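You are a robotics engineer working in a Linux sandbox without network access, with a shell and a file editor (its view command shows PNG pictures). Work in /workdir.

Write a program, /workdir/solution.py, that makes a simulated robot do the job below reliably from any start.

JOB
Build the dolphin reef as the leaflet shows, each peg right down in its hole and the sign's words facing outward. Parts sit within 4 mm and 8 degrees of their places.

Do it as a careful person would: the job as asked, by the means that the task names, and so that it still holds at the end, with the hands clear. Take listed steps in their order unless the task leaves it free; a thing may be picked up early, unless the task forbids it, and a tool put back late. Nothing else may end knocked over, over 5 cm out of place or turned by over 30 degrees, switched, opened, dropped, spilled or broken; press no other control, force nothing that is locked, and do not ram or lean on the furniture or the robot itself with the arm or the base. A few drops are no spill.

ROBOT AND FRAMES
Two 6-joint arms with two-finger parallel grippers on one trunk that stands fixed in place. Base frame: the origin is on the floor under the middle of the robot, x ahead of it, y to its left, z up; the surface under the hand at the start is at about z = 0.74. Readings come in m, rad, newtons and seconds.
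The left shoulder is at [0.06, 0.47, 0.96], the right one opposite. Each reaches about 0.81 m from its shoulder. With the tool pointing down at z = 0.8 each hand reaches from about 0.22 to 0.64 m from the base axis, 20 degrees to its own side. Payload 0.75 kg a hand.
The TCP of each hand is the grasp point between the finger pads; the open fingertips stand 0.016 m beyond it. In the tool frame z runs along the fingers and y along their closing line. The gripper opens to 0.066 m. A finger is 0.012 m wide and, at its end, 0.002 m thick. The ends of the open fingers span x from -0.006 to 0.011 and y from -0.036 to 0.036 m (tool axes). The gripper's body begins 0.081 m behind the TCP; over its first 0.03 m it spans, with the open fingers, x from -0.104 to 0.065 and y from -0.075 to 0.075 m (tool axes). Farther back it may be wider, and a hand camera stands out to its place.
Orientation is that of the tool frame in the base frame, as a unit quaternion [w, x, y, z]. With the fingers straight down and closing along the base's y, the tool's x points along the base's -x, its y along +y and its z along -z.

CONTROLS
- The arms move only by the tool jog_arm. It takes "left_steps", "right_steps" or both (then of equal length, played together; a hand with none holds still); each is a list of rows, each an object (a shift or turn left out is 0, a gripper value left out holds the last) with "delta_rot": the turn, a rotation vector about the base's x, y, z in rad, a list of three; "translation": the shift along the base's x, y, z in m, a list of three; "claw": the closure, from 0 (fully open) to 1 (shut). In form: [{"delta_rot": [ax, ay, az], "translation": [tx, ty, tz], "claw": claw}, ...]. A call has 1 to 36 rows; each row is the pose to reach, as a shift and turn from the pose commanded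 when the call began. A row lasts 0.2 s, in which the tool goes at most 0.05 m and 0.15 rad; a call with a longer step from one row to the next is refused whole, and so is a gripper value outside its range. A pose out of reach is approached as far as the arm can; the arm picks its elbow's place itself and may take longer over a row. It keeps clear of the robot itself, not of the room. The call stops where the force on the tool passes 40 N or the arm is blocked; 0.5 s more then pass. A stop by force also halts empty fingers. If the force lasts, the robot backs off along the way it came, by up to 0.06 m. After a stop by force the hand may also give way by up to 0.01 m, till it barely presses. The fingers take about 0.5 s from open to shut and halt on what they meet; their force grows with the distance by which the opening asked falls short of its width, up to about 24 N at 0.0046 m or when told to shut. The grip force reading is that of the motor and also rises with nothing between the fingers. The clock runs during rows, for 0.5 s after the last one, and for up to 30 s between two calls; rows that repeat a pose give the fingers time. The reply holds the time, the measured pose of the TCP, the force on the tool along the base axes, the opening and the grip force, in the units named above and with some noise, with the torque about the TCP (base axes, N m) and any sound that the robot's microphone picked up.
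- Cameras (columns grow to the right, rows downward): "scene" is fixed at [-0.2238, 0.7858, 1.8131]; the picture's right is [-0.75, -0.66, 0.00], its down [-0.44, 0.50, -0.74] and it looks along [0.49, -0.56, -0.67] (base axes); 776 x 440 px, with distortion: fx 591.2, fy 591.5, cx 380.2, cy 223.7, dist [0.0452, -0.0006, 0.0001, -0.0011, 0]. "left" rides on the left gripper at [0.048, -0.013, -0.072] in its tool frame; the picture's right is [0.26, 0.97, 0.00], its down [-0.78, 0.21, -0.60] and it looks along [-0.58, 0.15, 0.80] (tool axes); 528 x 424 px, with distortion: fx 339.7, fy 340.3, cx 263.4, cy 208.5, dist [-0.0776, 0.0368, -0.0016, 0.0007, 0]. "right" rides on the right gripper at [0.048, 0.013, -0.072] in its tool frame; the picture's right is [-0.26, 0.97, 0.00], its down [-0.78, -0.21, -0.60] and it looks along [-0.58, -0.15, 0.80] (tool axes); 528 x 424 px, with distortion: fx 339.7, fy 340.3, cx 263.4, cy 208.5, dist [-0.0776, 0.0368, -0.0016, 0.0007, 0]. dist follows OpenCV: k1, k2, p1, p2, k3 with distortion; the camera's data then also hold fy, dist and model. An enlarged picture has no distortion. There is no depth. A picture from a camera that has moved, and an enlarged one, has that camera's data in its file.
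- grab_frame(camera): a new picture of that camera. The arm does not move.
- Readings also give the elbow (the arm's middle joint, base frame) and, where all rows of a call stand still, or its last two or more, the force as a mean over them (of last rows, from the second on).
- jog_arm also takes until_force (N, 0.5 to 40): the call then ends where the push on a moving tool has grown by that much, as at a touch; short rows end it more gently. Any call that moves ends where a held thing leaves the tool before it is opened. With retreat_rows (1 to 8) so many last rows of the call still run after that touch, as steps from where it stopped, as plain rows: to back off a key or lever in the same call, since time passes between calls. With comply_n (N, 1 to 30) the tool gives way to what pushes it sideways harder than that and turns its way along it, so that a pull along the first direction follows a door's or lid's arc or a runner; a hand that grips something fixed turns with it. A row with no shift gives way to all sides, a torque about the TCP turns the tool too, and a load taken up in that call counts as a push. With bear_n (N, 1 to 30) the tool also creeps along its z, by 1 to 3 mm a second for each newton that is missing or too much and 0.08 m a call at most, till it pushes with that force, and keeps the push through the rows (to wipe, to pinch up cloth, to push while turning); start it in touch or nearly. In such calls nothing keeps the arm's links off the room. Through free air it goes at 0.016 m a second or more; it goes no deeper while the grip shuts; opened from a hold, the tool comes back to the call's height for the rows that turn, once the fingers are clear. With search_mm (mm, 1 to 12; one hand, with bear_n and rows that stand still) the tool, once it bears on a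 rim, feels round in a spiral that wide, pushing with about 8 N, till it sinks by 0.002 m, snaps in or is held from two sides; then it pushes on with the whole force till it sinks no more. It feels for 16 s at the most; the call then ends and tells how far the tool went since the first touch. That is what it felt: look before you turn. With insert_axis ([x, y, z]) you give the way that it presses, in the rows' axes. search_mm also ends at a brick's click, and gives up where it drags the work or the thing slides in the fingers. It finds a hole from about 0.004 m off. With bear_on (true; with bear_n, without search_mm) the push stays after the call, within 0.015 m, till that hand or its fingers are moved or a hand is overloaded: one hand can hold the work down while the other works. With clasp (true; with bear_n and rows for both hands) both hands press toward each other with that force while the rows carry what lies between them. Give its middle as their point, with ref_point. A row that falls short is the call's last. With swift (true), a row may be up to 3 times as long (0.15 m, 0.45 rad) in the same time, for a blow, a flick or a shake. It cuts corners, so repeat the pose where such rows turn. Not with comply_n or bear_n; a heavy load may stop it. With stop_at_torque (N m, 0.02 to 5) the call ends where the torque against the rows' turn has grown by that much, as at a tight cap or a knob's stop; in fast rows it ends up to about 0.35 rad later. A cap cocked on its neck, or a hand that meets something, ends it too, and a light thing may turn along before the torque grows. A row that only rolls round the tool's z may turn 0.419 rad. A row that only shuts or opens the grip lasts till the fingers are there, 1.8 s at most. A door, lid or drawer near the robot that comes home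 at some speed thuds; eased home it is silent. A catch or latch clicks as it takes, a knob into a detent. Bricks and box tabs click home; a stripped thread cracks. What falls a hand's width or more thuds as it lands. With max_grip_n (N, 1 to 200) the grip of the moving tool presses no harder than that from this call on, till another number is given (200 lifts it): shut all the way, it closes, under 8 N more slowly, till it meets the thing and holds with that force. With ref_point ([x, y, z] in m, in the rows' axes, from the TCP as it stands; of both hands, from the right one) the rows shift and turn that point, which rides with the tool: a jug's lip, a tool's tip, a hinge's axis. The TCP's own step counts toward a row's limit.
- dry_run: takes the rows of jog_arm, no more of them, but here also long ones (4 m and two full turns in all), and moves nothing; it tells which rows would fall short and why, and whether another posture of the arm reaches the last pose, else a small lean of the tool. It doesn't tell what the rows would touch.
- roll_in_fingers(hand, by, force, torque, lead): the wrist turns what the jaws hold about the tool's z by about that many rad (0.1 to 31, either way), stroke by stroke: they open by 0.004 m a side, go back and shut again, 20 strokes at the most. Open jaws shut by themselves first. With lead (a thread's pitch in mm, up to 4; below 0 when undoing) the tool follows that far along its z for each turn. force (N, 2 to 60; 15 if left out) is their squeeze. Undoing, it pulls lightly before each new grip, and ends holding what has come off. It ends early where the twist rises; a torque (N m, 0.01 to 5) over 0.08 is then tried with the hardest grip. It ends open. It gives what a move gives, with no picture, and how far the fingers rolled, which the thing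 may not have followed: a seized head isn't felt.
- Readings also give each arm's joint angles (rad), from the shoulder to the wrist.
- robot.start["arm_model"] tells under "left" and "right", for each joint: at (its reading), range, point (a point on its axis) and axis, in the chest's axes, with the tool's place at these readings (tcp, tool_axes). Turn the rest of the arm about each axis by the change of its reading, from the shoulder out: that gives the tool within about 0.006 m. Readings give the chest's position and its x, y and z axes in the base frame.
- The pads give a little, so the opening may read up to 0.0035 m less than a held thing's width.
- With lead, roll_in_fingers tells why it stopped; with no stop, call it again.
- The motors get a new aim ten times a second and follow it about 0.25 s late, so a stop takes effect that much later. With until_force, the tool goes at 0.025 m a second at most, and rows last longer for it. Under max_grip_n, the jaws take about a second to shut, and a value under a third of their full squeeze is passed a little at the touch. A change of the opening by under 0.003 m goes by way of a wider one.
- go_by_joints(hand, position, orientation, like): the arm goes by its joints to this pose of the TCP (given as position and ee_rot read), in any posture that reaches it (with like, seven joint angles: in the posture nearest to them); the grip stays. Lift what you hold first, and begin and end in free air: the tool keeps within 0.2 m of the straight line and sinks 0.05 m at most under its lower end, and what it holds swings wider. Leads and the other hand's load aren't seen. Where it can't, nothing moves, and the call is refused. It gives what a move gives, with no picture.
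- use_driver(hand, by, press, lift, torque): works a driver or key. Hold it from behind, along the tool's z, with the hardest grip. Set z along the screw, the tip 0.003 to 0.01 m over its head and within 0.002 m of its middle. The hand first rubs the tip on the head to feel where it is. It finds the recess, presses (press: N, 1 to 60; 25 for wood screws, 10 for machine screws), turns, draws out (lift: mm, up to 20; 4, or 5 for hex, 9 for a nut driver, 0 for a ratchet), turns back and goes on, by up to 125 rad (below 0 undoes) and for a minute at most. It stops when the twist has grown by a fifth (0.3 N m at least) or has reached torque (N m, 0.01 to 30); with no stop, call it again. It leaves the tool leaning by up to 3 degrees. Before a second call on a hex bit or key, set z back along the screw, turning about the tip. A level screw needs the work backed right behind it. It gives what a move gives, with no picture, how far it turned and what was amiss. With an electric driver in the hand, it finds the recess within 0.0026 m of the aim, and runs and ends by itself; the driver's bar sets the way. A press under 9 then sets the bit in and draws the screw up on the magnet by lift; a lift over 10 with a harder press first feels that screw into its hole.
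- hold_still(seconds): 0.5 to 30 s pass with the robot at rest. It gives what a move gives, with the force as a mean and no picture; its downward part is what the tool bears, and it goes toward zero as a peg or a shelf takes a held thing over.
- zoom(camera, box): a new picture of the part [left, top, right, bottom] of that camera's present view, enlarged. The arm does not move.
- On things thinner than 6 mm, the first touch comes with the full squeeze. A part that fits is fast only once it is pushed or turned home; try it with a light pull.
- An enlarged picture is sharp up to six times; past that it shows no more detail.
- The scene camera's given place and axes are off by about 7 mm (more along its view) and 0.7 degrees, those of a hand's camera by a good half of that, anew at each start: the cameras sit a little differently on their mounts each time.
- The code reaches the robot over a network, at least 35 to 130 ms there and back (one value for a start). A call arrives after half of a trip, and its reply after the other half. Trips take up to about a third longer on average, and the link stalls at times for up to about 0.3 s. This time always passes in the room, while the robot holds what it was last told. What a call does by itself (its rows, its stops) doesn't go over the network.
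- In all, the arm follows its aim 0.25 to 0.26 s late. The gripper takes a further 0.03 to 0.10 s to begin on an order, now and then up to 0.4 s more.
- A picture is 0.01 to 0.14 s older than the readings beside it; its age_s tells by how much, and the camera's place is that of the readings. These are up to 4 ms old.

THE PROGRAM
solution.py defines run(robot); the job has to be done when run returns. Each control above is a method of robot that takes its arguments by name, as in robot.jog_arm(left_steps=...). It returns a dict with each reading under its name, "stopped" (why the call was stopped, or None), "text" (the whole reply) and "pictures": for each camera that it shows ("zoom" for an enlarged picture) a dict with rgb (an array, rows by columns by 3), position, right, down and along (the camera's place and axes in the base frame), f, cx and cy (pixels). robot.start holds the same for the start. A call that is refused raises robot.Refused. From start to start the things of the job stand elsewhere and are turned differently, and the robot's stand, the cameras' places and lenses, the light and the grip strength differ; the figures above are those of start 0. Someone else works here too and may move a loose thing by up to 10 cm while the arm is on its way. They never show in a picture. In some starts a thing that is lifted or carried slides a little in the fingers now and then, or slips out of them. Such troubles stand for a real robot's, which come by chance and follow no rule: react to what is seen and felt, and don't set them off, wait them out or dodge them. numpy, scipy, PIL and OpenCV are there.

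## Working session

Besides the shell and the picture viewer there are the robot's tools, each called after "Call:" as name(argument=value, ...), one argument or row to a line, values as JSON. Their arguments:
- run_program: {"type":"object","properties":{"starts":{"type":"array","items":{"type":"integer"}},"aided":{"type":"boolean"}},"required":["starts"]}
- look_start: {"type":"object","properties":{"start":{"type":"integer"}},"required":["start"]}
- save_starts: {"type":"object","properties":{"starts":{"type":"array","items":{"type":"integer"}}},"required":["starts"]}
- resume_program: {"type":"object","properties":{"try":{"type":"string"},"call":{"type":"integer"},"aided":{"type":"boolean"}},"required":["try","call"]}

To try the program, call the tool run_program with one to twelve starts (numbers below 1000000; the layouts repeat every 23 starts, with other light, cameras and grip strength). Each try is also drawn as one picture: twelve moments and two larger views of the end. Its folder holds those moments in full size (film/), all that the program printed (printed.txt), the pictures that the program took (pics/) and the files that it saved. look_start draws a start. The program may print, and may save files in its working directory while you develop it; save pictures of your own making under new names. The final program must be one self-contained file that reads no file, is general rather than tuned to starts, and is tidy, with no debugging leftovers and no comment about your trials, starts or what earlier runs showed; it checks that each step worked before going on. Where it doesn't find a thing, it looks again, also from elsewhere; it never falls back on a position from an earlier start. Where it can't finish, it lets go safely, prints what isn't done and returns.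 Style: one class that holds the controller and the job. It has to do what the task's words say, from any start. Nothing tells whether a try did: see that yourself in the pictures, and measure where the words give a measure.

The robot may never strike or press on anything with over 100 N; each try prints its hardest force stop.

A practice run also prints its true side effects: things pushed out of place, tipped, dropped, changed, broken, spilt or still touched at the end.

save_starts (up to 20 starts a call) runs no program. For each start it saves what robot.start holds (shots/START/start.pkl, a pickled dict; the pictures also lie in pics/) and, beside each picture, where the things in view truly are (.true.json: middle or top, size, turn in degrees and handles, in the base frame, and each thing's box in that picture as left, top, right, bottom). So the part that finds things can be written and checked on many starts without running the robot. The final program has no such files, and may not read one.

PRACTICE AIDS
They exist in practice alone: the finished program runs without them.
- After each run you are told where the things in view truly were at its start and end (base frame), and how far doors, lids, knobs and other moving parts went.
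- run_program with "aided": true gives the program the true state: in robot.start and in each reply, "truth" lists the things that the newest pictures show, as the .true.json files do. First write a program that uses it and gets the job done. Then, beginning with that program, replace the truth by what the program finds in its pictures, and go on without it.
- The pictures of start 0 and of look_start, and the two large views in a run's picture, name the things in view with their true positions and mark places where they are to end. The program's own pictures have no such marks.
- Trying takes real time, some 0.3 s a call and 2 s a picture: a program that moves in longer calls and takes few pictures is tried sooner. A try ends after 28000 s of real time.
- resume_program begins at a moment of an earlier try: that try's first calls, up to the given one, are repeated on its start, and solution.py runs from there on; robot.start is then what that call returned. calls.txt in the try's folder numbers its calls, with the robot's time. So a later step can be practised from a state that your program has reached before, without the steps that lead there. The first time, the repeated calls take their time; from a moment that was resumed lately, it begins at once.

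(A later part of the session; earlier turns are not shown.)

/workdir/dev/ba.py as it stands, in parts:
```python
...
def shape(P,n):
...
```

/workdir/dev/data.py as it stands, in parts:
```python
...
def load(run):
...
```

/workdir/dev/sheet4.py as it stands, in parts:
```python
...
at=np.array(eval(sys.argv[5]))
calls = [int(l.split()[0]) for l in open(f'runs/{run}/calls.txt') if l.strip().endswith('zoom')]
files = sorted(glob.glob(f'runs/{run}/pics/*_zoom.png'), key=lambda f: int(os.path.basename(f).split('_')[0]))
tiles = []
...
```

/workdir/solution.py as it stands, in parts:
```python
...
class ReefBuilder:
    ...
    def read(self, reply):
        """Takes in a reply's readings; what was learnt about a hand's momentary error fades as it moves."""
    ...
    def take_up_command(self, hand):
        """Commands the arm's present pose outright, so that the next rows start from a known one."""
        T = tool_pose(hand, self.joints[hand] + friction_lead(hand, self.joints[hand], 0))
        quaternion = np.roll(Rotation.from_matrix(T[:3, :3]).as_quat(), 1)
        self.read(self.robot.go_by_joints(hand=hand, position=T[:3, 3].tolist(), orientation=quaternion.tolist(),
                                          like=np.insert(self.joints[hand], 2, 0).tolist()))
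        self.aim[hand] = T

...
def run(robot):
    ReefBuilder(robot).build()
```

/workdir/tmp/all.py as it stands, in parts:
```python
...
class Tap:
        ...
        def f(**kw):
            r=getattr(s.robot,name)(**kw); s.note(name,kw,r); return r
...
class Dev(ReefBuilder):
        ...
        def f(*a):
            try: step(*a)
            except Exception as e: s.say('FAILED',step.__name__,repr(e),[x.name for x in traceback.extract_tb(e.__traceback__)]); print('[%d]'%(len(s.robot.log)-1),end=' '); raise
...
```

```bash
cd /workdir && md5sum solution.py && cmp solution.py runs/037_start364/solution.py && cat > dev/sheet5.py <<'EOF'
import glob, os, json, cv2, numpy as np
def pics(run):
    L=open(f'runs/{run}/calls.txt').read().split('\n')
    calls=[int(l.split()[0]) for l in L if l.endswith('zoom')]; rec=[int(l.split()[0]) for l in L if l.endswith('go_by_joints')][2:]
    return list(zip(calls,sorted(glob.glob(f'runs/{run}/pics/*_zoom.png'),key=lambda f:int(os.path.basename(f).split('_')[0])))),rec
def tile(run,c,f):
    im=cv2.imread(f); m=json.load(open(f[:-4]+'.json')); im=cv2.resize(im,(300,int(300*im.shape[0]/im.shape[1])),interpolation=cv2.INTER_AREA)
    M=cv2.getRotationMatrix2D((150,im.shape[0]/2),np.degrees(np.arctan2(m['right'][2],-m['down'][2])),1.); M[1,2]+=(250-im.shape[0])/2
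    im=cv2.warpAffine(im,M,(300,250)); cv2.putText(im,f'{run[-3:]} c{c}',(4,18),0,0.6,(0,255,255),2); return im
rows=[]
P,_=pics('037_start343'); rows.append([tile('343',*p) for p in P[-6:]])
for r in ('037_start357','037_start364'):
    P,rec=pics(r); print(r,rec); rows.append([tile(r,*p) for p in [p for p in P if p[0]<rec[0]][-3:]+[p for p in P if p[0]>rec[0]][:3]])
cv2.imwrite('tmp/s.png',np.vstack([np.hstack(r) for r in rows]))
EOF
./py dev/sheet5.py
```

```text
cf38cda3c667ed46b026d595855d3fb7  solution.py
037_start357 [423, 425]
037_start364 [31, 32]
```

View /workdir/tmp/s.png

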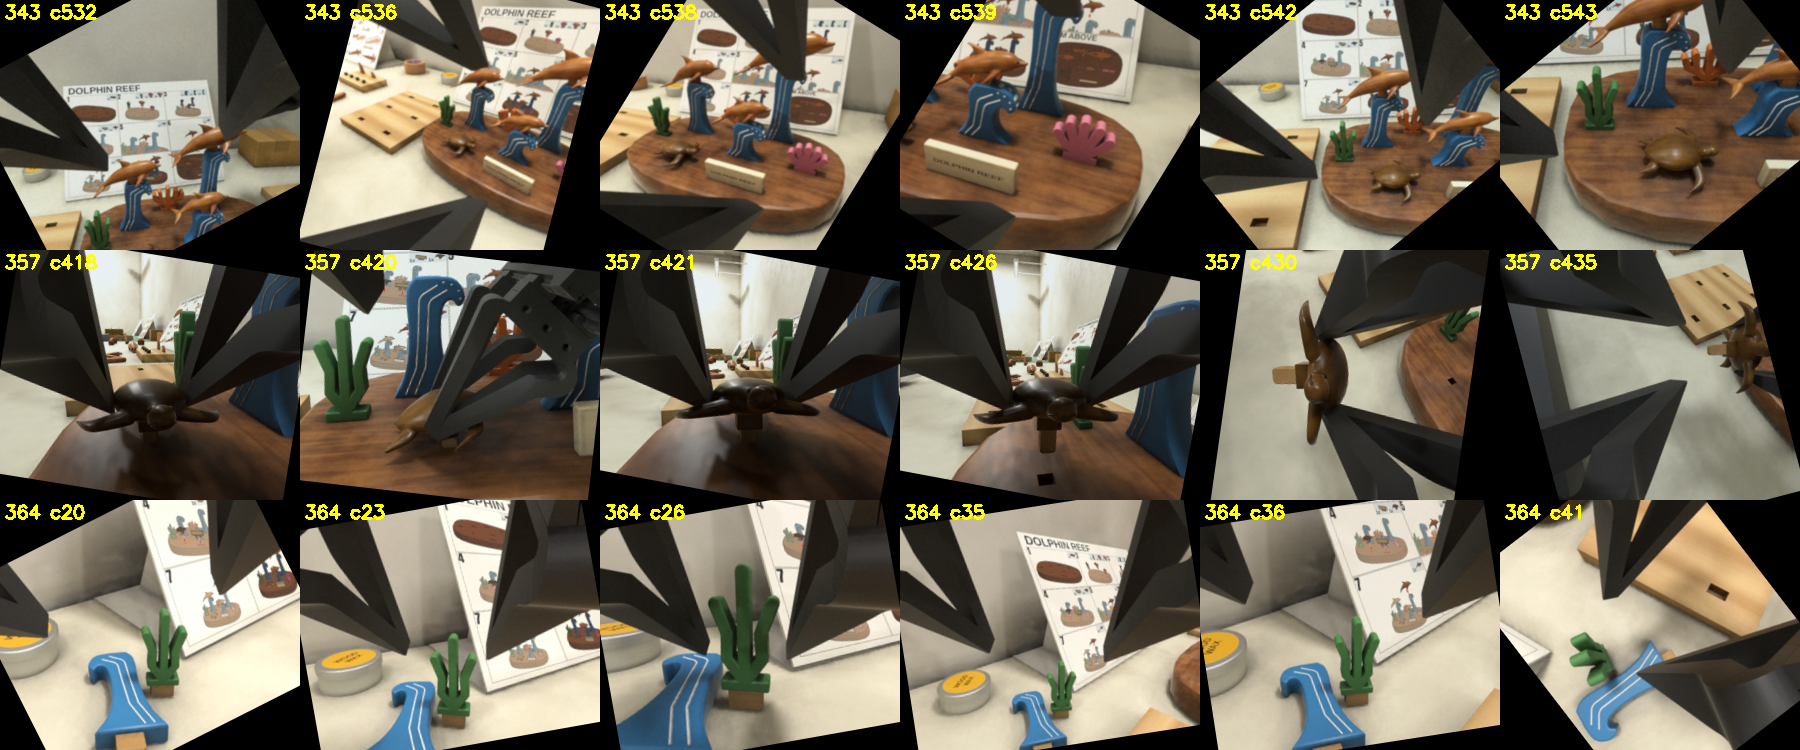

